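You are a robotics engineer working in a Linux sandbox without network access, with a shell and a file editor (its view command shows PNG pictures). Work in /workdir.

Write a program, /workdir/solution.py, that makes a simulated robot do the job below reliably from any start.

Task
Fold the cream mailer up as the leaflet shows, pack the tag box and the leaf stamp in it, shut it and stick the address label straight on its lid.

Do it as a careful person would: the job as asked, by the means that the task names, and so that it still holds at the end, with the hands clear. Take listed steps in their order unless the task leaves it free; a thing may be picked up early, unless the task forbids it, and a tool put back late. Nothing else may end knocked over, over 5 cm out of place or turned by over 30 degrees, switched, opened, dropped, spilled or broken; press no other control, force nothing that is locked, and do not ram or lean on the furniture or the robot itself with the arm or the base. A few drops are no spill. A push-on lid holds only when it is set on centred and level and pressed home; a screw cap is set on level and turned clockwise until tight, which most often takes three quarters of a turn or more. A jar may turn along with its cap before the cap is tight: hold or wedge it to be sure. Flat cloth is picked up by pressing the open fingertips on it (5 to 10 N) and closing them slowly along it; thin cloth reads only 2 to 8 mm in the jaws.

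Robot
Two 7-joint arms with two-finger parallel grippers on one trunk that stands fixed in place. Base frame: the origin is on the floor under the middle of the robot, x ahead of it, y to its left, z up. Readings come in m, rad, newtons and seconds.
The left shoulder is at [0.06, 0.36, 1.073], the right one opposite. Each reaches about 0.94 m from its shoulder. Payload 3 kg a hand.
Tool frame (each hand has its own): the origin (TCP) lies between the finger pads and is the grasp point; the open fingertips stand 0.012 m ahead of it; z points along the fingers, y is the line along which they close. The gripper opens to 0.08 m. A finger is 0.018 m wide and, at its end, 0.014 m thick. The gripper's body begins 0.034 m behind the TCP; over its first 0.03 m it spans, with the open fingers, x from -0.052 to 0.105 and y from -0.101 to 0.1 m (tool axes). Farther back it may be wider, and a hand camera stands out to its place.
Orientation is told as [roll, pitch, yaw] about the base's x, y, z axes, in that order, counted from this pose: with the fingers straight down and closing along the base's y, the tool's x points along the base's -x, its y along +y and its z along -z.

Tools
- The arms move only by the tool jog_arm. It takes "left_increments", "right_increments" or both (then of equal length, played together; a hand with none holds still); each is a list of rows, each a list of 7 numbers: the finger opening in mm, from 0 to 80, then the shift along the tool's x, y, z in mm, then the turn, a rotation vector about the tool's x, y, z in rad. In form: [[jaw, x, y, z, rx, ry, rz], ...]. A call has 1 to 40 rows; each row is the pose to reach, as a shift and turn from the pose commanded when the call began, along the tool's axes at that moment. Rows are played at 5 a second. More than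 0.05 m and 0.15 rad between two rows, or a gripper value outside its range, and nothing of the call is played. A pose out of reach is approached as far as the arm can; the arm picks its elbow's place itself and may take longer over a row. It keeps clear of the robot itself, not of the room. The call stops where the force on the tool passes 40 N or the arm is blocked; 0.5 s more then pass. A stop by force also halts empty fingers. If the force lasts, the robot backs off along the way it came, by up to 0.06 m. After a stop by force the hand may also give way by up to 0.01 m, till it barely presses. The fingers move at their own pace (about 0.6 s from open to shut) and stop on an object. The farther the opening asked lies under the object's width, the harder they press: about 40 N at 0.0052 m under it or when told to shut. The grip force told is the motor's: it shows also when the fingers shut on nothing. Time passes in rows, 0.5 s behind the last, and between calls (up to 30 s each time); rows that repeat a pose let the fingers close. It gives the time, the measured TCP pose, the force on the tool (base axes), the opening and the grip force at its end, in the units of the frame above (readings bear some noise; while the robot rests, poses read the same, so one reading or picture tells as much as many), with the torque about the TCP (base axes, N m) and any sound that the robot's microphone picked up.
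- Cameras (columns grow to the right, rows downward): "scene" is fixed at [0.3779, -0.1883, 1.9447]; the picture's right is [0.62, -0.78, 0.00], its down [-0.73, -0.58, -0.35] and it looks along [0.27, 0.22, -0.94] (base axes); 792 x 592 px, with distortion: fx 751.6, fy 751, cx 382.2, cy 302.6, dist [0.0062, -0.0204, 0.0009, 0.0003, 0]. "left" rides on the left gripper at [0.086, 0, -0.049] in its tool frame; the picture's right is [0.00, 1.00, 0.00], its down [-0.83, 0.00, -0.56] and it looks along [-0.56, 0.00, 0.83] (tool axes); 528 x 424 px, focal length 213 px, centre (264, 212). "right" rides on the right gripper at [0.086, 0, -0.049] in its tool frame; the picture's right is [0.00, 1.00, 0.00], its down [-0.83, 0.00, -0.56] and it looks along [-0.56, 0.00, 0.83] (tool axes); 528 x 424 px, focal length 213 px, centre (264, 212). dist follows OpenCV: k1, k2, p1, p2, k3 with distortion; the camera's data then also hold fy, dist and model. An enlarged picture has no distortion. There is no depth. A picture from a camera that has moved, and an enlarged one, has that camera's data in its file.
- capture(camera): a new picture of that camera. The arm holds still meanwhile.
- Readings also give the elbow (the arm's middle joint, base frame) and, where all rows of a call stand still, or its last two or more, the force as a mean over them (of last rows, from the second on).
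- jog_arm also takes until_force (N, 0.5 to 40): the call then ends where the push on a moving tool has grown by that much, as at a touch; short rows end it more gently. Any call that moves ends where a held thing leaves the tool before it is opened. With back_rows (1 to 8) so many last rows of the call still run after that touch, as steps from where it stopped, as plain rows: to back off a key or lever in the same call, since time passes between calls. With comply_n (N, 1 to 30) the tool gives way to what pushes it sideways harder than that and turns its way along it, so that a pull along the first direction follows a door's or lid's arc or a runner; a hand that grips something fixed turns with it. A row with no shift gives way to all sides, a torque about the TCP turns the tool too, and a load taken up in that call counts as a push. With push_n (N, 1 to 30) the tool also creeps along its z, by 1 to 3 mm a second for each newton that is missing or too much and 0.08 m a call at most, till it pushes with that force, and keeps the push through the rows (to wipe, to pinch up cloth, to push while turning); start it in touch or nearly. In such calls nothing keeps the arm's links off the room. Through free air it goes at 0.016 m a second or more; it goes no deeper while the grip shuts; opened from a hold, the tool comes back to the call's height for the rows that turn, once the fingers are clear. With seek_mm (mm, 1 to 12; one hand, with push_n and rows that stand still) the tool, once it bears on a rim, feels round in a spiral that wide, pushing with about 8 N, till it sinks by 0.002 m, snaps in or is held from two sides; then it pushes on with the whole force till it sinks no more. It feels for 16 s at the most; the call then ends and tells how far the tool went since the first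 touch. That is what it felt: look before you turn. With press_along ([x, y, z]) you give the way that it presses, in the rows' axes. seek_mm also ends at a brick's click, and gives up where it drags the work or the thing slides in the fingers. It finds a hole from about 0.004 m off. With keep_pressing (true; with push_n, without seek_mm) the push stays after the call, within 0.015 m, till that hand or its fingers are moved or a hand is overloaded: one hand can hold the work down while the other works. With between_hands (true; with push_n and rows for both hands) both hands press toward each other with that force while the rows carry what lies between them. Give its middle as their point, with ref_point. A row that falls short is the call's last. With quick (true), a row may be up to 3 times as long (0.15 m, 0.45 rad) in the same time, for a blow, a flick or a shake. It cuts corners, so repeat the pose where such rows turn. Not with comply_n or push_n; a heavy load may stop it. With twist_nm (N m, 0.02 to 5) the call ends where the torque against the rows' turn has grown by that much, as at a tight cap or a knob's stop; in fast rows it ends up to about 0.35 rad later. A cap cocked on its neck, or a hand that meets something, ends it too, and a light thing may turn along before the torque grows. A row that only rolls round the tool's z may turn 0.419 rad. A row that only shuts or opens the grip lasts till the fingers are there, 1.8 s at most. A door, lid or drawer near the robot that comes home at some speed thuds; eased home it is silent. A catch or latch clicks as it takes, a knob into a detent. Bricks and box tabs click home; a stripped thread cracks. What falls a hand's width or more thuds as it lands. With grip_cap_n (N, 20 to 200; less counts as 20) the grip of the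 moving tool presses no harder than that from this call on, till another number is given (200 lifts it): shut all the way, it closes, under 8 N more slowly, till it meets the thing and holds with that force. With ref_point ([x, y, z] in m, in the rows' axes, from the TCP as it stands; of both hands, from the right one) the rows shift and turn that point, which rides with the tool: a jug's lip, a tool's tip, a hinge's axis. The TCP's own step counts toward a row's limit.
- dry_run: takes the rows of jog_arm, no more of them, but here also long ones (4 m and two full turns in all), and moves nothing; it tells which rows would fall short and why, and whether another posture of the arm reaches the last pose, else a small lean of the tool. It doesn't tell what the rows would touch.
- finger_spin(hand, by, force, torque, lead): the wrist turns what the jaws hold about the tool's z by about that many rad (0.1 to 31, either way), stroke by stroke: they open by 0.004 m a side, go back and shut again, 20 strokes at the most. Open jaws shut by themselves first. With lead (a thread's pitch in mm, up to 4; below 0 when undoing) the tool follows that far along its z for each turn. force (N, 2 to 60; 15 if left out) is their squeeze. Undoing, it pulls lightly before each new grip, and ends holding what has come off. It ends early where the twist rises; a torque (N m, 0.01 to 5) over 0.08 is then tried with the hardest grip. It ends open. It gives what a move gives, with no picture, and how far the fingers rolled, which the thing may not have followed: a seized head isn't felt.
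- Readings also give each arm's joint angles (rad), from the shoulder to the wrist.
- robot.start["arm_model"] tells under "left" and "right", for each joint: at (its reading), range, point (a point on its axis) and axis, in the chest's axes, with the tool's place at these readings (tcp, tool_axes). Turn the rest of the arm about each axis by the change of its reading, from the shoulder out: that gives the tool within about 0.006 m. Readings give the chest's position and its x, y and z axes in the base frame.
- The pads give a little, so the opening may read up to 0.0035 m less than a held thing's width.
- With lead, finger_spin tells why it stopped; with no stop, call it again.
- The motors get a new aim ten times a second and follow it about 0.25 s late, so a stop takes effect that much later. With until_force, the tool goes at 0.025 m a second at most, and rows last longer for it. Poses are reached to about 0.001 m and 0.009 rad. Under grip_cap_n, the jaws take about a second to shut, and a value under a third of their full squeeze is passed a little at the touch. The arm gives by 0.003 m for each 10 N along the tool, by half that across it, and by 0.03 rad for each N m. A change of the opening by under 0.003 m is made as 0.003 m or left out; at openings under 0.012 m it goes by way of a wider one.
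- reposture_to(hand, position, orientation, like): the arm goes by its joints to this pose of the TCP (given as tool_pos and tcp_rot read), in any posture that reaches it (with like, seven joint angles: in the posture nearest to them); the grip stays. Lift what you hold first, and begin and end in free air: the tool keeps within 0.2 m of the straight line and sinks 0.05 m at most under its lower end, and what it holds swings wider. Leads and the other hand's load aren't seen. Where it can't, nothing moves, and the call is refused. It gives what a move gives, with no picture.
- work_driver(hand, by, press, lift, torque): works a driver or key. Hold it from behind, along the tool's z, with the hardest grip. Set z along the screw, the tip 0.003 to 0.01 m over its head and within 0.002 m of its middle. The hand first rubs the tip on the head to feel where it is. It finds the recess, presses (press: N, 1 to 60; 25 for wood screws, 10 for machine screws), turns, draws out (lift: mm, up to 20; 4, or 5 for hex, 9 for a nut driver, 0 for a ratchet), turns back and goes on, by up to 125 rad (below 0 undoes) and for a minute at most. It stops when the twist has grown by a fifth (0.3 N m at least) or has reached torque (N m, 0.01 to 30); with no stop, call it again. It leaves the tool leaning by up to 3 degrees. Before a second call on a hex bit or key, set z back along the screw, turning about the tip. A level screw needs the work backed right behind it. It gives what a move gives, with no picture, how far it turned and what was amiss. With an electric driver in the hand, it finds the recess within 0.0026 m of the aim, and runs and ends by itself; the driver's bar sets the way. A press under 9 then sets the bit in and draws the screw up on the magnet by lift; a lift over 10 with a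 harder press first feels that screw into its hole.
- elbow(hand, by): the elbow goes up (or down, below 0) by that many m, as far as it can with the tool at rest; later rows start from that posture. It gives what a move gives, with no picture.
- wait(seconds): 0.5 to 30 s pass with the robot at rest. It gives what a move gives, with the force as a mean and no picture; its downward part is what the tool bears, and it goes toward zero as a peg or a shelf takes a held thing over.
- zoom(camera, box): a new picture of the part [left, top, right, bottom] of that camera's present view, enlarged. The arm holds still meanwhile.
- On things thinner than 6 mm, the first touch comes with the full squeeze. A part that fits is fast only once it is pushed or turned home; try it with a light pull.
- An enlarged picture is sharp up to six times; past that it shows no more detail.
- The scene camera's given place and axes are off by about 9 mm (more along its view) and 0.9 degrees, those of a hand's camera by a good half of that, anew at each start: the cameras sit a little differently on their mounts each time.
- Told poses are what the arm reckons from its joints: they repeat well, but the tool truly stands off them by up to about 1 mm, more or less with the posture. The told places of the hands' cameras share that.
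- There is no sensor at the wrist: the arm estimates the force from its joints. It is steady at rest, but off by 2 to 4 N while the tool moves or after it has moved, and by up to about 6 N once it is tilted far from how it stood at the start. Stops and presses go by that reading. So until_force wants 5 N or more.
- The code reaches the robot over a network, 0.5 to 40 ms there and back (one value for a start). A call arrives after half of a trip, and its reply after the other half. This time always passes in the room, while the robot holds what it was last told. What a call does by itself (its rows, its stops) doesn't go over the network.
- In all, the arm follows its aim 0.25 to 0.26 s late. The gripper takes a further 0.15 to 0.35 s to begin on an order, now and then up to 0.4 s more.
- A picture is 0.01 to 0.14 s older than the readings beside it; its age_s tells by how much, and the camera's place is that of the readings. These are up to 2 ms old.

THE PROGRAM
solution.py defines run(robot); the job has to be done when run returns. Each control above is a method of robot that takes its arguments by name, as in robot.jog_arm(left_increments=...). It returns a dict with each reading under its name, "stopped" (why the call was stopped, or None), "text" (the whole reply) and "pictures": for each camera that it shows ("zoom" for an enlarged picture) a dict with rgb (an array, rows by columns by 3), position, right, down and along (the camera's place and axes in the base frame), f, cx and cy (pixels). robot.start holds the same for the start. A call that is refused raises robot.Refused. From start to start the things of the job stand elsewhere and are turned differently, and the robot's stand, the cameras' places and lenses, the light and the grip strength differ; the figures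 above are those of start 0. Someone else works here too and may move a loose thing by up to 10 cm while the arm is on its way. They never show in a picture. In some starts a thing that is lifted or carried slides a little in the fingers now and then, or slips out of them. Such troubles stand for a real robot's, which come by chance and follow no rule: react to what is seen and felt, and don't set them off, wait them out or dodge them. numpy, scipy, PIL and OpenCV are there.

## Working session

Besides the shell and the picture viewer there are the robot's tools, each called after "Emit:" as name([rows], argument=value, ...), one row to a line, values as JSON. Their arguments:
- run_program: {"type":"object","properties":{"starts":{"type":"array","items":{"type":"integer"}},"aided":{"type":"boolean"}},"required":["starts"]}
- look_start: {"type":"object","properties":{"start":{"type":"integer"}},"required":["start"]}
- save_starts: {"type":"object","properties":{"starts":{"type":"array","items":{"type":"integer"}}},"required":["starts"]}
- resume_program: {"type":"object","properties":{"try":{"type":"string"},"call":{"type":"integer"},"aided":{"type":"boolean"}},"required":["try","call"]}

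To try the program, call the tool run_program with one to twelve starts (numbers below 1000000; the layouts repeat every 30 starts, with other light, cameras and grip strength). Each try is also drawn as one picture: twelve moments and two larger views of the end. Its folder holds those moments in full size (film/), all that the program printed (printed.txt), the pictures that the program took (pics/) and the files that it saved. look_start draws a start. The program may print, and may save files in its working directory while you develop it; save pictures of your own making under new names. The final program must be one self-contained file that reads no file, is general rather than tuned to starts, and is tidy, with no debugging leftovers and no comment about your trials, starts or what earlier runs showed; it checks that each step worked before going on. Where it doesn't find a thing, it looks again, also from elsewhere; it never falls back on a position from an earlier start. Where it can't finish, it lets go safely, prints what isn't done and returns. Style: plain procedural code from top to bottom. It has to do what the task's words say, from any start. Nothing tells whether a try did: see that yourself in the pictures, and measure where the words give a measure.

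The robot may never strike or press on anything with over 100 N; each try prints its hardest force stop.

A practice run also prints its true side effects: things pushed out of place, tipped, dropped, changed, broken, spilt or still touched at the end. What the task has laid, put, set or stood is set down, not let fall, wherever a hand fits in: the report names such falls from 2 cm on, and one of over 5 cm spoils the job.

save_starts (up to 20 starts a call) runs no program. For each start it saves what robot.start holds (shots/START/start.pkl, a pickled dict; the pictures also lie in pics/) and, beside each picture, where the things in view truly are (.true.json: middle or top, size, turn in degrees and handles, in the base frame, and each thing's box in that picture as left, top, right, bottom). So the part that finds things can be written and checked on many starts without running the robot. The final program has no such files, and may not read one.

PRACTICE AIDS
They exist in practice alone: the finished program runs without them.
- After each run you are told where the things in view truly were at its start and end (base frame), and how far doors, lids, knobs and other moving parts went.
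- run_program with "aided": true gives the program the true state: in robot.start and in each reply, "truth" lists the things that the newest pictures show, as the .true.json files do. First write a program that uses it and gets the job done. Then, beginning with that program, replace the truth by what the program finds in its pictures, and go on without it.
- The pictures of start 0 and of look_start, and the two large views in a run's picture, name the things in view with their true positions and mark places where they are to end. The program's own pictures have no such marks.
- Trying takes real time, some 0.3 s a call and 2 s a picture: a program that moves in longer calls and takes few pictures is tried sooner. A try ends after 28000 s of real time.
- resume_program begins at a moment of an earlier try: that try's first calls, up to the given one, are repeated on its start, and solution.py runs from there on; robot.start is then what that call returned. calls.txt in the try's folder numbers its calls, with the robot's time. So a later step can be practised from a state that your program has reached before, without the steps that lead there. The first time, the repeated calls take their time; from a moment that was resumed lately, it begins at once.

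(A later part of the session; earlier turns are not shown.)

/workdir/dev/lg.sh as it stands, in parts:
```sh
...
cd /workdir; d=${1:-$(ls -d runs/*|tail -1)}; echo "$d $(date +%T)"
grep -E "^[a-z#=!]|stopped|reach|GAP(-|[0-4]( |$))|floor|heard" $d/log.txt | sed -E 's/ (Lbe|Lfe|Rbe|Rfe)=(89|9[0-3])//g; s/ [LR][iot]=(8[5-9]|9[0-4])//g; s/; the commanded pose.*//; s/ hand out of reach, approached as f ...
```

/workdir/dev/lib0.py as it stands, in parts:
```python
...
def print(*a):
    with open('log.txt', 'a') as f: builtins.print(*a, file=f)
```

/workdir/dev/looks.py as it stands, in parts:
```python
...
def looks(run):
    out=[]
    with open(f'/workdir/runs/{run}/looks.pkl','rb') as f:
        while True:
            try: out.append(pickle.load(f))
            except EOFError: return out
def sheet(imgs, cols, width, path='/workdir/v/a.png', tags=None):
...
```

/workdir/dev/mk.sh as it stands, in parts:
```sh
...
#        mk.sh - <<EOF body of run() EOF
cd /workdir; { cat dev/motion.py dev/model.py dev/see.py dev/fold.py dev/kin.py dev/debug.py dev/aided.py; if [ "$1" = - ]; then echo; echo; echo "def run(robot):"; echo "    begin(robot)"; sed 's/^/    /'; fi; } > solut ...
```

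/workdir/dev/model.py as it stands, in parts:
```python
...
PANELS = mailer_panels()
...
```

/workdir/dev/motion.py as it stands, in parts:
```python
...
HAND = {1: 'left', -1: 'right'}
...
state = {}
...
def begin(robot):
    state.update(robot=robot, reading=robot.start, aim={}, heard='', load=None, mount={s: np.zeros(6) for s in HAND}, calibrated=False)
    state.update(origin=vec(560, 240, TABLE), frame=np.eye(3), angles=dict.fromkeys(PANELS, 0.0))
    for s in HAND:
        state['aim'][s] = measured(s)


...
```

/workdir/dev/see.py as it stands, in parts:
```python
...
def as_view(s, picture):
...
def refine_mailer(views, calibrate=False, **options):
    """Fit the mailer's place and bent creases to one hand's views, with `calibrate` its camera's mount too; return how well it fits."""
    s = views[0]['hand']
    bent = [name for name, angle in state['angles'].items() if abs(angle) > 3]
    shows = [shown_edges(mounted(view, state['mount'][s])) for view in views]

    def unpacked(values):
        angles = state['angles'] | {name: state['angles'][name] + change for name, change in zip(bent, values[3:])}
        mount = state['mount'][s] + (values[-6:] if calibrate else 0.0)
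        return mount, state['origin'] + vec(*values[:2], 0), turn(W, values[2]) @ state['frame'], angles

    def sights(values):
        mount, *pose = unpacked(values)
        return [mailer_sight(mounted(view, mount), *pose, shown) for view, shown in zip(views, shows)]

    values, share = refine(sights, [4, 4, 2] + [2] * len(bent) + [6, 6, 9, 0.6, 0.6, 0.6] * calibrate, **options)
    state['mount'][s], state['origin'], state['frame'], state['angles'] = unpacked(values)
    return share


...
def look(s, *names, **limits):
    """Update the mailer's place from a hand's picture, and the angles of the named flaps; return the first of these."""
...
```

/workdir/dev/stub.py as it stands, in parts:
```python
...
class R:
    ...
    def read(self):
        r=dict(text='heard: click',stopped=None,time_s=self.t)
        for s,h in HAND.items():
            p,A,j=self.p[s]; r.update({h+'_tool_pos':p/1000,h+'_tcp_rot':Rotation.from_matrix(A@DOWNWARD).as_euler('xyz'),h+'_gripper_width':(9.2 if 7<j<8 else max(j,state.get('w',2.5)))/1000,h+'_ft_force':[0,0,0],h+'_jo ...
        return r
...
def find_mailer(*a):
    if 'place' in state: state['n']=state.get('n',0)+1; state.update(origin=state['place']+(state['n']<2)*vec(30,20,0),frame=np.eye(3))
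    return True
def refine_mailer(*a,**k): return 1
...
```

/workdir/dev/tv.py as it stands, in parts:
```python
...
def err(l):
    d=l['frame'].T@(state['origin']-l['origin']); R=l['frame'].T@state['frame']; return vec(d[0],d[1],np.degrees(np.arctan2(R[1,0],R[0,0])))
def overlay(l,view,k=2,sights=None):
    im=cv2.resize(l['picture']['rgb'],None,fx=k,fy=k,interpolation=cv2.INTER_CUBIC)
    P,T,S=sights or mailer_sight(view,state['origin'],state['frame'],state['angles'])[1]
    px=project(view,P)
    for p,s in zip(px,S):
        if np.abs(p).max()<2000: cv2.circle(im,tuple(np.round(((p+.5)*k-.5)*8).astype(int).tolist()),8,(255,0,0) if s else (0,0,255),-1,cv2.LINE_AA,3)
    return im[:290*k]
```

```bash
cd /workdir
cat dev/looks.py dev/tv.py dev/reg.py; for s in 116 93 117 102 90 107 97 103 99 115 106 119; do echo "$s $(grep -h '^mounts' runs/057_start$s/log.txt | sed 's/array//g')"; grep -h "^look#.* r " runs/057_start$s/log.txt | sed -E 's/.*err\[ *([-0-9.]+) +([-0-9.]+) +([-0-9.]+) *\].*/\1/' | tr '\n' ' '; echo;  grep -h "^look#.* l " runs/057_start$s/log.txt | sed -E 's/.*err\[ *([-0-9.]+) +([-0-9.]+) +([-0-9.]+) *\].*/\1/' | tr '\n' ' '; echo; done
```

```text
import pickle, numpy as np, cv2
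def looks(run):
    out=[]
    with open(f'/workdir/runs/{run}/looks.pkl','rb') as f:
        while True:
            try: out.append(pickle.load(f))
            except EOFError: return out
def sheet(imgs, cols, width, path='/workdir/v/a.png', tags=None):
    ims=[cv2.resize(i,(width,int(i.shape[0]*width/i.shape[1])),interpolation=cv2.INTER_AREA if i.shape[1]>width else cv2.INTER_CUBIC).copy() for i in imgs]
    h=max(i.shape[0] for i in ims); S=np.zeros((h*((len(ims)+cols-1)//cols),width*cols,3),np.uint8)
    for k,i in enumerate(ims):
        if i.ndim==2: i=np.dstack([i]*3)
        if tags: cv2.putText(i,str(tags[k]),(3,14),0,.45,(0,0,0),3); cv2.putText(i,str(tags[k]),(3,14),0,.45,(255,255,0),1)
        S[k//cols*h:k//cols*h+i.shape[0],k%cols*width:(k%cols+1)*width]=i
    cv2.imwrite(path,S[...,::-1])
import sys, time; sys.path.insert(0,'/workdir/dev')
from looks import *
for f in ('motion','model','model_dev','see'): exec(open(f'/workdir/dev/{f}.py').read())
np.set_printoptions(precision=1, suppress=True, linewidth=200)
state['mount']={s:np.zeros(6) for s in HAND}
def truth(l): state.update(origin=l['origin'].copy(), frame=l['frame'].copy(), angles={k:(v if abs(v)>1.5 else 0) for k,v in l['angles'].items()})
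def err(l):
    d=l['frame'].T@(state['origin']-l['origin']); R=l['frame'].T@state['frame']; return vec(d[0],d[1],np.degrees(np.arctan2(R[1,0],R[0,0])))
def overlay(l,view,k=2,sights=None):
    im=cv2.resize(l['picture']['rgb'],None,fx=k,fy=k,interpolation=cv2.INTER_CUBIC)
    P,T,S=sights or mailer_sight(view,state['origin'],state['frame'],state['angles'])[1]
    px=project(view,P)
    for p,s in zip(px,S):
        if np.abs(p).max()<2000: cv2.circle(im,tuple(np.round(((p+.5)*k-.5)*8).astype(int).tolist()),8,(255,0,0) if s else (0,0,255),-1,cv2.LINE_AA,3)
    return im[:290*k]
exec(open('dev/tv.py').read())
import sys, copy, glob
state['calibrated']=True
shift=float(sys.argv[1]); runs=sys.argv[2:]
_f=fit_mailer
def fit_mailer(*a,**k):
    state['share']=_f(*a,**k); return state['share']
rng=np.random.default_rng(0); rows=[]
for run in runs:
    L=looks(run)
    for k,l in enumerate(L):
        if l['kind']!='look' or (shift and k%3): continue
        state.update(copy.deepcopy(l['belief'])); 
        if shift:
            a=rng.uniform(0,6.3); state['origin']=state['origin']+rng.uniform(18,shift)*vec(np.cos(a),np.sin(a),0)
        take_view=lambda s: as_view(s,l['picture'])
        t0=time.time()
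        try: look(l['s'],*l['names'],**{n:l[n] for n in ('low','high') if l.get(n) is not None},**(l.get('limits') or {})); bad=''
        except Trouble: bad='TROUBLE'
        e=err(l); da=[round(state['angles'][n]-l['angles'].get(n,np.nan),1) for n in l['names']]
        rows.append((state['share'],np.abs(e).max(),time.time()-t0))
        if shift and np.abs(e).max()>3.5 or not shift and (bad or state['share']<.76 or np.abs(e).max()>3.2 or any(abs(x)>4.5 for x in da)): print(run,k,l['s'],l['names'],f"{state['share']:.2f}",e,da,bad,flush=True)
r=np.array(rows); print(len(r),'share pct',np.percentile(r[:,0],[0,5,25,50]).round(2).tolist(),'err',np.percentile(r[:,1],[50,90,100]),'time',r[:,2].mean().round(2),r[:,2].max().round(2))
116 mounts {1: ([ 0.4,  0.7,  4.6, -0.1,  0.3, -0.8]), -1: ([-0.8,  3.4,  1.6, -0.3,  0. ,  0.3])} share 0.98 [-0.  -0.1  0.5]
0.7 0.7 0.1 1.3 1.1 0.1 0. 0.8 2.1 1.6 0.7 0.3 2.2 0.7 
0.7 0.9 0.8 1.2 0.3 0.9 0.7 -1.9 1.2 1.3 0.4 1.1 -0.5 0.6 0.8 1. 0.8 1.4 1.3 1.2 0.7 1. 
93 mounts {1: ([-4. , -3.5,  1.8, -0.9,  0.4, -0. ]), -1: ([-1.8, -1.2, -1.1, -0.4,  0. , -0.3])} share 0.98 [-0.9 -0.7 -0.2]
-0.4 -2. -2.4 -1.6 -2.1 -0.8 -1.5 -1.7 -0.2 -1. -1.7 -1.9 -0.2 -0.8 
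-1.3 -1.5 -1.7 -0.3 0. -0.3 -0.2 0.1 -0.6 -0.6 -0.4 -1.6 -1.7 -0.6 -0.4 -0.8 0. -0.2 -0.1 -0.5 0.4 -0.4 0.8 
117 mounts {1: ([-1.7,  0.6, -2.8, -0.1, -0.3, -0.4]), -1: ([ 1.5,  1.6, -6.4, -0.1, -0.2,  0.1])} share 0.99 [-1.4 -0.3  0.5]
-1.9 -1.3 -1.4 -0.9 -0.6 -1.7 -1.2 -1.2 -0.4 -0.3 -0.6 -1.2 -0.8 -0.6 
-0. -0.2 -0.2 0.5 0.1 0. 0.1 0.4 -0.1 0. -0. 0.6 -0.4 -0.1 0.5 0.3 0.1 0.2 0.2 0.2 -0.2 0.4 
102 mounts {1: ([ -1. ,   6.5, -10. ,   0.4,   0.2,   0.1]), -1: ([-2.8,  0.5,  3.8,  0.4,  0.1, -0.3])} share 0.97 [-3.7 -1.3  0.5]
-4.2 -4.3 -4.7 -4.8 -4.3 -3.9 -3.9 -5.1 -0.9 -1.1 -2.8 -2.9 -2.3 -1.9 
-1.8 -1.8 -2. -1.7 -2.1 0.6 0.5 -0.5 -1. -1.2 -0.8 -1.5 -0.7 -1.5 -1.3 -0.5 -1.3 -1. -1. -0.6 -1. -0.8 
90 mounts {1: ([ 1.3,  2.4,  0.3,  0.6, -0.6, -0. ]), -1: ([-1.2, -2.6,  5.6,  0.3,  0.6, -0.4])} share 0.98 [-0.6 -0.6  0.4]
-1.6 -0.6 -1.2 -1.3 -1.5 -0.3 -1.5 -0.5 -1.6 -1.5 -0.6 -0.5 -0.1 -0.1 
-0.8 -1.2 -2.1 -0.3 -0. 0.5 0.6 -0.4 -0.5 -0.9 -1. -0.8 -1.2 -1. 0.3 0.1 0.3 0.1 0.1 0.5 -0.1 0.4 
107 mounts {1: ([-0.9, -2.9,  5.5, -0.1,  0.1,  0.5]), -1: ([ -1.8,   8.3, -10.4,  -0.3,   0.1,   0.6])} share 0.98 [0.6 1.1 0.5]
0.1 -0.3 0. 0.4 -0.2 1.4 1.3 0.5 -1.4 -1.2 0.4 0.5 1.1 0.9 
-0.3 -0.6 -0.8 -0.4 -0.6 -1.1 -0.4 -0.8 -0.5 -0.6 -1.3 -0.3 -1.4 -1.2 -0.6 0.3 -1. -0.5 -0.5 -4.4 -2.8 -1.2 
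97 mounts {1: ([-0.4,  1.8, -6. , -0.2,  0.3, -0.5]), -1: ([ 0.2, -2.1, -4.3,  0.2,  0.2,  0.1])} share 0.92 [-0.   1.   0.3]
-0.4 -0.2 0.1 0.4 0.1 0.2 0.8 -0.9 0.1 -0.1 -0.7 -0.7 1.1 0.3 
0.7 1.4 1.3 1.2 2.2 1.6 2. 1.6 2.9 2. 1.5 1.4 1. 1.7 2.2 2.3 0.7 2.4 2.5 1.3 1.3 1.4 
103 mounts {1: ([ 5.8,  1.6, -4.5,  0.3, -0.1,  0.1]), -1: ([ 0.3,  3.8, -7.7, -0.5,  0.1, -0.3])} share 0.98 [-0.2  0.1 -0.3]
-0.8 -0.7 -0.6 -0.5 -0.6 -0.1 -0.9 0.1 -1.2 -1.4 0. -0.9 -0.2 -0.3 
0.2 0.7 -0.4 0.2 1.3 0.4 0.5 0.4 0.8 0.4 -0.1 -0.6 -0.6 0.4 -0.4 -0.2 -0.4 -0.5 -0.5 -0.3 -0.7 -0.4 
99 mounts {1: ([ 3.7, -0. ,  2.1, -0. , -0.6, -0.2]), -1: ([ 2.7,  2.4, -4.1, -0.2, -0.1,  0. ])} share 0.99 [-1.  -0.2 -0.3]
-0.6 -0.8 -0.8 -0.2 -1. -0.1 -0.4 0.1 0.3 -0.3 -0.6 0.1 -0.7 0.2 0.1 0.1 
-0.8 -0.8 -0.7 -0.1 -0.3 -0. 0.4 -2.4 0.2 -0.4 -0.7 -0.3 -0.4 0.2 0.3 0.3 0.1 0.2 -0. 0.3 -0.1 -0.2 
115 mounts {1: ([-1.4,  1.3,  5.3,  0.2, -0.2,  0.4]), -1: ([0.5, 8.1, 2.9, 0.1, 0.6, 0. ])} share 0.99 [0.6 0.2 0.4]
-0.3 -0.6 -0.9 -0.9 0.1 0.4 -0.9 -1. -6. -0.2 0.9 0.9 1.6 0.8 
-0.3 -0.6 -0.8 -0.6 0.1 0.9 1.6 0.2 0.4 -0.5 -0.3 -0.8 0.1 1. 1.3 1.2 0.8 0.9 0.7 0.6 0.4 0.4 
106 mounts {1: ([ 4.9,  2. ,  0.1,  0.2, -0.1,  0.5]), -1: ([ 3.6, -1.5, -3.1,  0.6,  0.2, -0.1])} share 0.98 [-0.8 -0.5 -0. ]
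-1.4 -0.9 -1.1 -1. -1.5 -0.3 -1.7 
-0. -0.1 -1.3 -0.4 0.2 0.5 0.5 0. -0.3 0.1 -2.3 -0.4 
119 mounts {1: ([-2.7,  3. ,  1.5,  0.1, -0.2, -0.6]), -1: ([ 4.1, -0.8, -3.8, -0.2,  0.3, -0.8])} share 0.98 [-2.1  0.1  0.3]
-2.1 -2.3 -1.9 -2.3 -2. -2.1 -2.5 -2.4 -1.9 -1.9 -1.9 -1.5 -1.5 -1.3 -1.3 -1.4 -2. -1.8 -2.4 -1. -2. -1.4 -1.8 
-0.1 0.4 -0.3 -0.1 0.7 
```

```bash
cd /workdir && cat > /tmp/c1.py <<'E'
exec(open('dev/tv.py').read())
import copy
for run in sys.argv[1:]:
  L=[l for l in looks(run) if l['kind']=='calibrate_cameras']
  for s in HAND:
    ls=[l for l in L if l['s']==s][:4]
    state.update(copy.deepcopy(ls[0]['belief'])); state['calibrated']=False
    views=[as_view(s,l['picture']) for l in ls]
    find_mailer(views[0]); out=f'{run} {s} {err(ls[0])}'
    for st in ((16,12,8,6),(4,3,2,2),(4,3,2,2,1.5),(4,3,2,2,1.5),(3,2,1.5,1.5),(3,2,1.5,1.5)):
        sh=refine_mailer(views,calibrate=True,reaches=st); out+=f' | {sh:.2f}{err(ls[-1])}'
    print(out,state['mount'][s], [np.round(err(l)[:2]-err(ls[-1])[:2],1).tolist() for l in ls[:3]])
E
python3 /tmp/c1.py 057_start102 057_start119 057_start97 057_start93
```

```text
057_start102 1 [ 3.  -0.6 -0.4] | 0.94[-0.6 -1.2 -0.8] | 0.97[-0.6 -1.3 -0.7] | 0.97[-0.6 -1.3 -0.7] | 0.97[-0.6 -1.3 -0.7] | 0.97[-0.6 -1.3 -0.7] | 0.97[-0.6 -1.3 -0.7] [ -1.    6.5 -10.    0.4   0.2   0.1] [[0.0, -0.0], [0.0, 0.0], [0.0, -0.0]]
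057_start102 -1 [-3.6  1.7  0.7] | 0.95[-3.7 -1.2  0.4] | 0.97[-3.7 -1.3  0.5] | 0.97[-3.7 -1.3  0.5] | 0.97[-3.7 -1.3  0.5] | 0.97[-3.7 -1.3  0.5] | 0.97[-3.7 -1.3  0.5] [-2.7  0.5  3.8  0.4  0.1 -0.3] [[0.0, -0.0], [0.0, 0.0], [0.0, -0.0]]
057_start119 1 [-4.7  5.8 -0.5] | 0.97[-0.4 -0.3  0.2] | 0.98[-0.3 -0.4  0.2] | 0.98[-0.3 -0.4  0.2] | 0.98[-0.3 -0.4  0.2] | 0.98[-0.3 -0.4  0.2] | 0.98[-0.3 -0.4  0.2] [-2.7  3.   1.5  0.1 -0.2 -0.6] [[-0.0, 0.0], [0.0, 0.0], [-0.0, 0.0]]
057_start119 -1 [-0.2 -5.3 -0.8] | 0.96[-2.   0.   0.2] | 0.97[-2.1  0.1  0.3] | 0.98[-2.1  0.1  0.3] | 0.98[-2.2  0.   0.3] | 0.98[-2.1  0.1  0.3] | 0.98[-2.1  0.1  0.3] [ 4.1 -0.8 -3.8 -0.2  0.3 -0.8] [[0.0, 0.0], [0.0, 0.0], [0.0, 0.0]]
057_start97 1 [ 1.2 -1.1 -0.2] | 0.96[ 1.5 -0.8  0.9] | 0.98[ 1.6 -0.8  0.9] | 0.99[ 1.6 -0.8  0.9] | 0.99[ 1.6 -0.8  0.9] | 0.99[ 1.6 -0.8  0.9] | 0.99[ 1.6 -0.8  0.9] [-0.4  1.8 -6.  -0.2  0.3 -0.4] [[-0.0, -0.0], [0.0, 0.0], [-0.0, -0.0]]
057_start97 -1 [ 4.8 -0.8 -0. ] | 0.91[-0.1  1.2  0.3] | 0.92[0.  1.  0.3] | 0.92[-0.   1.   0.3] | 0.92[-0.   1.   0.3] | 0.92[-0.   1.   0.3] | 0.92[-0.   1.   0.3] [ 0.1 -2.1 -4.3  0.2  0.2  0.1] [[0.0, 0.0], [0.0, 0.0], [0.0, 0.0]]
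057_start93 1 [-3.5  2.3 -0.2] | 0.93[-0.4 -0.6 -0.6] | 0.97[-0.2 -0.7 -0.5] | 0.97[-0.2 -0.7 -0.5] | 0.97[-0.2 -0.7 -0.5] | 0.97[-0.2 -0.7 -0.5] | 0.97[-0.2 -0.7 -0.5] [-4.  -3.6  1.7 -0.9  0.4 -0. ] [[0.0, -0.0], [0.0, 0.0], [0.0, -0.0]]
057_start93 -1 [-1.1  0.7  0. ] | 0.97[-1.  -0.8 -0.1] | 0.98[-0.9 -0.8 -0.1] | 0.98[-0.9 -0.7 -0.2] | 0.98[-0.9 -0.7 -0.2] | 0.98[-0.9 -0.7 -0.2] | 0.98[-0.9 -0.7 -0.2] [-1.8 -1.2 -1.1 -0.4  0.  -0.3] [[0.0, -0.0], [0.0, 0.0], [0.0, -0.0]]
```

```bash
cd /workdir && cat > /tmp/c2.py <<'E'
exec(open('dev/tv.py').read())
import copy
state['calibrated']=True
ims=[];tags=[]
for run,k in (('057_start90',48),('057_start115',43),('057_start116',31),('057_start90',42)):
    l=looks(run)[k]; state.update(copy.deepcopy(l['belief']))
    print(run,k,l['names'],l['limits'],{n:round(v) for n,v in state['angles'].items() if abs(v-l['angles'].get(n,v))>3},{n:round(v) for n,v in l['angles'].items() if abs(v-state['angles'][n])>3},err(l))
    view=as_view(l['s'],l['picture']); ims.append(overlay(l,view)); tags.append(f'{run} {k}')
sheet(ims,2,800,tags=tags)
E
python3 /tmp/c2.py
```

```text
057_start90 48 ('lid',) {'low': -10, 'high': 95} {('wing', -1): 95} {('wing', -1): 92} [ 0.9  0.5 -0.3]
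057_start115 43 () {} {'front': 86} {'front': 90} [0.  0.5 0. ]
057_start116 31 ('front', ('front ear', 1), ('front ear', -1)) {'low': -20} {'front': 14, ('front ear', 1): 0, ('front ear', -1): 0} {'front': 86, ('front ear', 1): -10, ('front ear', -1): -10} [-5.3 -1.1  0.4]
057_start90 42 ('tuck',) {} {} {} [-0.5 -0.6  0.2]
```

View /workdir/v/a.png

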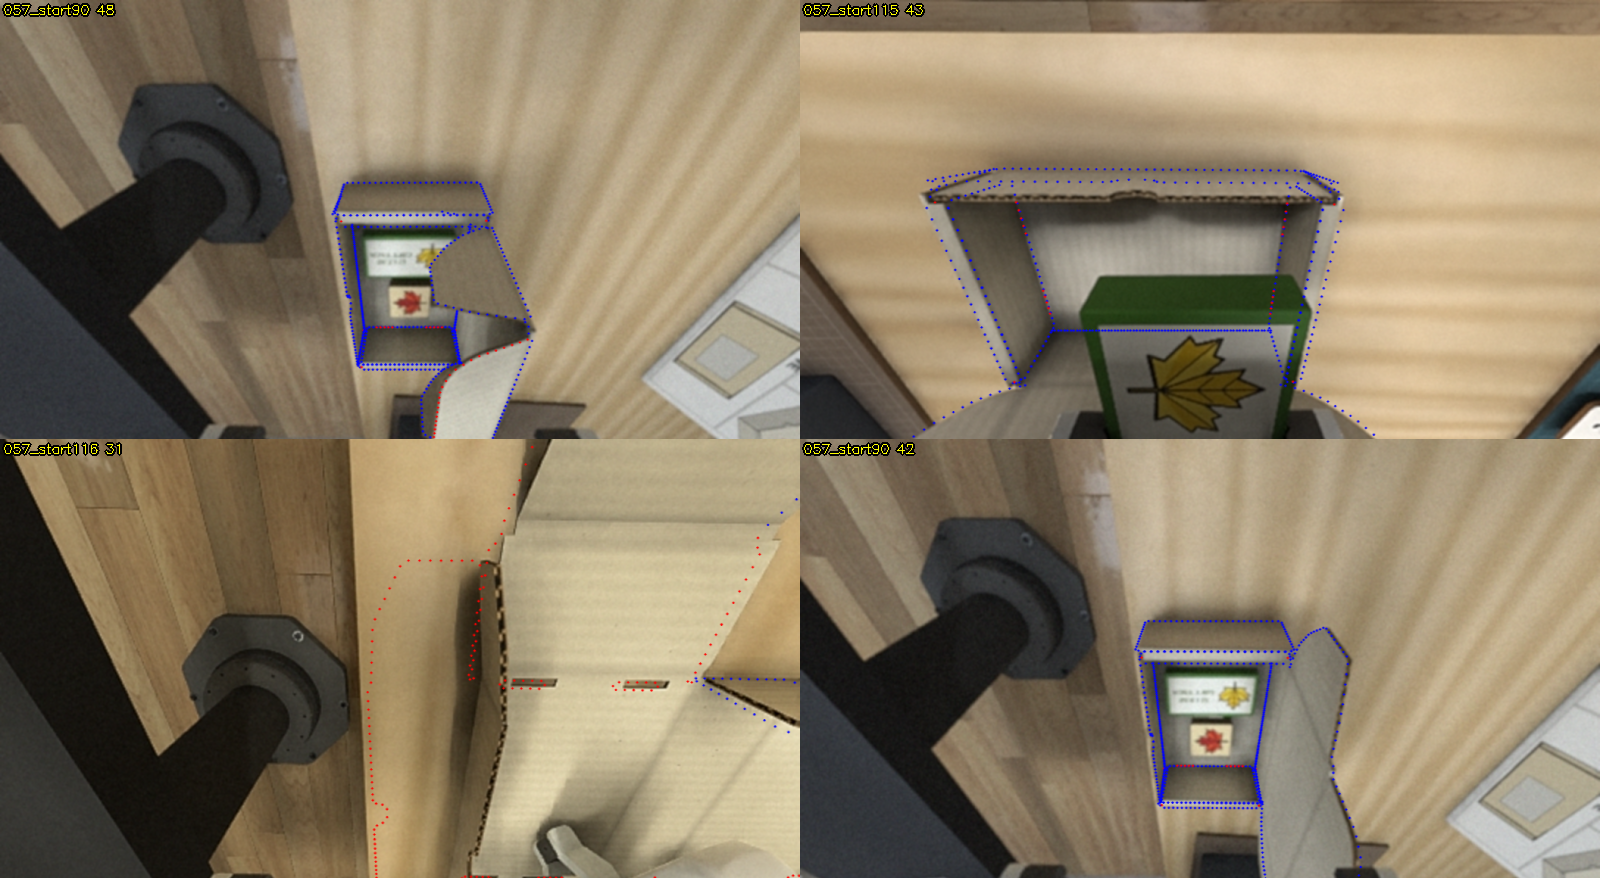

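```bash
cd /workdir && cat > /tmp/c3.py <<'E'
import sys; sys.path.insert(0,'dev')
from looks import *
for s in (116,93,117,102,90,107,97,103,99,115):
    last={}
    for k,l in enumerate(looks(f'057_start{s}')):
        for n in ('label feeder','brown project board','tag box','leaf stamp'):
            x=l['true'].get(n)
            if x:
                p=np.array([*x['centre'][:2],x['yaw']/1000])*1000
                if n in last and np.abs(p-last[n][0]).max()>1.5 and (n in('label feeder','brown project board') or p[1]<30): print(s,n,'between',last[n][1],(k,round(l['t']),l['names']),p-last[n][0])
                last[n]=p,(k,round(l['t']),l['names'])
E
python3 /tmp/c3.py; awk '/== fold the left wing/{p=1} p' runs/057_start115/log.txt | cut -c1-150 | sed -E 's/ (Lbe|Lfe|Rbe|Rfe|Li|Lo|Lt|Ri|Ro|Rt|F)=(8[0-9]|9[0-3])//g' | sed -n '22,130p'
```

```text
116 tag box between (41, 693, ('tag box',)) (42, 704, ('tag box',)) [ 49. -42.   1.]
90 label feeder between (31, 409, ()) (32, 468, ()) [ 0. -4.  2.]
99 leaf stamp between (43, 641, ('leaf stamp',)) (44, 651, ()) [ -6. 230.  -6.]
115 label feeder between (57, 859, ('lid',)) (58, 865, ('label',)) [ 7.  5. -6.]
  t786 L[-41  90  52] j31.8
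  t788 L[-40  90  52] j9.6
  t789 L[-40  90  52] e[ 0.  -0.1  4.9] F[-1  2 16] j9.6
  t790 R[ -11 -112  262] j80.0 (lF[-1  2 15])
look#53 r share 0.78 ('wing', -1)=1 err[ 1.6 -0.6  0.1] true 0
  t795 R[ -50 -203  241] (lF[ 0  0 15])
  t798 R[  96 -131  126] (lF[ 0  2 14])
  t803 R[ 35 -61 121] e[-0.7 -1.2 -0.4] F[-5 -5  2] (lF[ 0  3 13])
# hold d[0.4 1.6] dyaw 0.9 z2 tilt 1 Rwg=156 lid=-3 tuck=72
  t817 R[  33 -165  121] (lF[ 1  3 13])
  t820 R[ -50 -200  170] j69.8 (lF[ 1  2 13])
  t822 R[ -10 -112  261] j79.6 (lF[ 1  2 13])
look#54 r share 0.79 ('wing', -1)=95 err[ 0.8 -0.4  0.1] true 92
  t826 L[-41  91  51] e[0.4 0.6 3.9] j27.6
  t827 L[-53  90 106] j27.6
== shut the lid
  t829 R[ -50 -270  212] j59.7
  t833 L[-10 112 261] j80.0
look#55 l share 0.89 lid=0 err[ 0.9  0.3 -0.1] true -1
look#56 l share 0.89 tuck=70 err[ 0.7  0.2 -0.1] true 72
  t838 L[ 68   0 250] j60.0
  t839 L[ 67   0 183] j60.0
  t842 L[ 33   0 148] j49.0
  t845 L[-28   0  88] e[-0.5  0.2  3.9] F[0 3 6] j51.4
  t846 L[-35   0  84] e[0.3 0.4 2.8] F[2 0 4] j62.5
  t848 L[-43   0  80] j78.8
  t850 L[-43   0  71] e[0.7 0.2 5.4] ea1.3 F[-3  1 13] j78.5
# hold d[-13.7  -1.2] dyaw 0.1 z0 tilt 0 B=91 Lwg=92 Rwg=92 lid=92 tuck=88
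  t858 L[-44   0 179] j78.8
  t859 L[-10 113 262] j78.8
look#57 l share 0.94 lid=92 err[ 0.6  1.1 -0.2] true 91
== stick the label on
  t864 R[  89 -347  255] j79.6
  t865 R[  89 -347  249] j79.6
  t867 R[ 186 -326  255] j79.6
  t868 R[ 185 -325  149] j79.6
thing#59 label [ 630.7 -127.5  824. ] -4.1 share 0.97 [ 0.7 -0.5  0. ] -94.0
  t874 R[  81 -406  190] F[-3 -3  3] j25.6
  t875 R[  82 -384   96] F[-3 -3  1] j25.6
  t876 R[  83 -366   93] F[-4 -4  2] j25.6
  t878 R[  83 -367   95] e[-0.3 -0.7  1.7] F[-6 -5  6]
  t880 R[  69 -365  148] F[-3 -2  2]
  t882 L[-10 112 262] j78.8
look#60 l share 0.97  err[ 0.4  1.8 -0.2] 
  t885 R[-28 -50 160]
  t886 R[-28 -49 140] F[-3 -3  3]
hanging [ -0.7 -14.  115. ] 0.8 0.96
  t888 L[  0 123 160]
  t889 R[-28 -49 121] F[-3 -3  2]
  t891 R[-28 -57  88] F[-4 -2  2]
  t892 L[  0  13 111]
  t893 L[ 0  7 81]
  t895 L[ 1  7 75] e[ 0.7 -0.1  3.5] F[-3 -2  8]
  t896 R[-29 -58  92] F[-3 -2  1] j10.0 (lF[-3 -2  7])
  t898 R[-28 -84  94] F[-3 -3  1] j10.0 (lF[-3 -1  7])
  t899 R[ -29 -150  170] F[-4 -2  2] j10.0 (lF[-3  0  7])
  t903 R[ -50 -270  213] j60.0 (lF[-2 -1  7])
  t904 L[ 0  8 89]
  t906 L[ 0  2 82]
  t908 L[ 0  2 74] e[0.4 0.9 2. ]
  t909 L[ 0  2 81]
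  t909 L[-1 -9 81]
  t911 L[ 0 -8 74] e[0.  1.  1.8] F[-2  0  6]
  t911 L[ 0 -9 81]
  t912 L[ -1 -20  82]
  t914 L[  0 -19  74] e[0.3 0.7 1.9] F[1 1 4]
  t914 L[  0 -19  81]
  t915 L[  0 -30  82]
  t916 L[  0 -30  74] e[0.2 0.6 1.9] F[-2  2  4]
  t917 L[  0 -30  82]
  t918 L[  0 -40  81]
  t919 L[  0 -40  74] e[0.3 0.7 1.8] F[0 2 6]
  t920 L[  0 -40  81]
  t921 L[  0 -50  82] e[ 0.3  1.2 -0.2]
  t922 L[  0 -51  74] e[0.3 0.6 1.9] F[-2  1  5]
  t923 L[  0 -51  81]
  t924 L[  0 -62  82]
  t925 L[  0 -62  74] e[0.5 0.2 2.1] F[-1  1  4]
  t926 L[  1 -62  81]
  t926 L[  0 -72  81]
  t928 L[  1 -72  74] e[0.7 0.4 2. ] F[-1  1  4]
  t928 L[  0 -72  81]
== check the box
  t933 L[-10 113 261] j80.0
look#62 l share 0.95 lid=91 err[ 0.4  1.8 -0.4] true 92
laid [ -0.1 -17.9  62.1] -0.9 1.0
  t936 L[-50 270 212] j59.8
```

```bash
cd /workdir && python3 - <<'E'
import re
p='dev/see.py'; t=open(p).read()
t=t.replace("bent = [name for name, angle in state['angles'].items() if abs(angle) > 3]","bent = [name for name, angle in state['angles'].items() if abs(angle) > 3 and name not in state['locked']]")
open(p,'w').write(t)
p='dev/motion.py'; t=open(p).read()
t=t.replace("angles=dict.fromkeys(PANELS, 0.0))","angles=dict.fromkeys(PANELS, 0.0), locked=set())")
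open(p,'w').write(t)
p='dev/tv.py'; t=open(p).read()
t=t.replace("state['mount']={s:np.zeros(6) for s in HAND}","state['mount']={s:np.zeros(6) for s in HAND}; state['locked']=set()")
open(p,'w').write(t)
E
cat > /tmp/c4.py <<'E'
exec(open('dev/tv.py').read())
import copy
state['calibrated']=True
_f=fit_mailer
def fit_mailer(*a,**k):
    state['share']=_f(*a,**k); return state['share']
for s in (116,93,117,102,90,107,97,103,99,115,106):
  for k,l in enumerate(looks(f'057_start{s}')):
    if l['kind']=='look' and len(l['names'])==3:
        out=f"{s} {k} true {l['angles']['front']:.0f} ear {l['angles']['front ear',1]:.0f}"
        for ear in (-8,-12):
            state.update(copy.deepcopy(l['belief'])); state['angles'].update({('front ear',1):ear,('front ear',-1):ear})
            take_view=lambda s: as_view(s,l['picture'])
            try: a=look(1,'front')
            except Trouble: a=-99
            out+=f" | {a:.0f} ear {state['angles']['front ear',1]:.0f} {state['share']:.2f} {err(l)}"
        print(out,flush=True)
E
python3 /tmp/c4.py
```

```text
116 31 true 86 ear -10 | 88 ear -10 0.94 [0.8 0.2 0.4] | 88 ear -10 0.94 [0.6 0.3 0.3]
93 32 true 86 ear -11 | 89 ear -10 0.90 [-0.5 -0.2 -0.1] | 89 ear -11 0.92 [-0.6 -0.1 -0.1]
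117 28 true 88 ear -13 | 69 ear -7 0.87 [-2.5 -0.2 -0.7] | 90 ear -13 0.95 [-0.   0.   0.1]
102 30 true 88 ear -13 | 89 ear -11 0.90 [ 0.  -1.6 -0.4] | 90 ear -12 0.93 [-0.3 -1.5 -0.5]
90 25 true 87 ear -13 | 89 ear -11 0.92 [-0.3 -0.2 -0.1] | 89 ear -13 0.92 [-0.5 -0.1 -0.2]
107 30 true 87 ear -13 | 89 ear -12 0.96 [-0.8 -0.3  0.2] | 89 ear -12 0.96 [-1.  -0.2  0.1]
97 28 true 88 ear -13 | 90 ear -11 0.93 [2.2 0.9 0.6] | 90 ear -13 0.95 [1.6 1.4 0.3]
103 26 true 84 ear -1 | 87 ear -5 0.88 [ 0.5 -0.7  0.6] | 86 ear -12 0.85 [ 0.7 -0.8  0.7]
99 29 true 87 ear -13 | 89 ear -12 0.90 [ 0.4 -0.5  0.3] | 89 ear -12 0.91 [ 0.2 -0.4  0.2]
115 32 true 88 ear -13 | 89 ear -12 0.92 [ 0.8 -0.9  0.1] | 90 ear -13 0.94 [ 0.5 -0.8 -0.1]
106 24 true 87 ear -12 | 89 ear -11 0.95 [ 0.2 -0.2 -0. ] | 89 ear -12 0.95 [ 0.  -0.1 -0.1]
```

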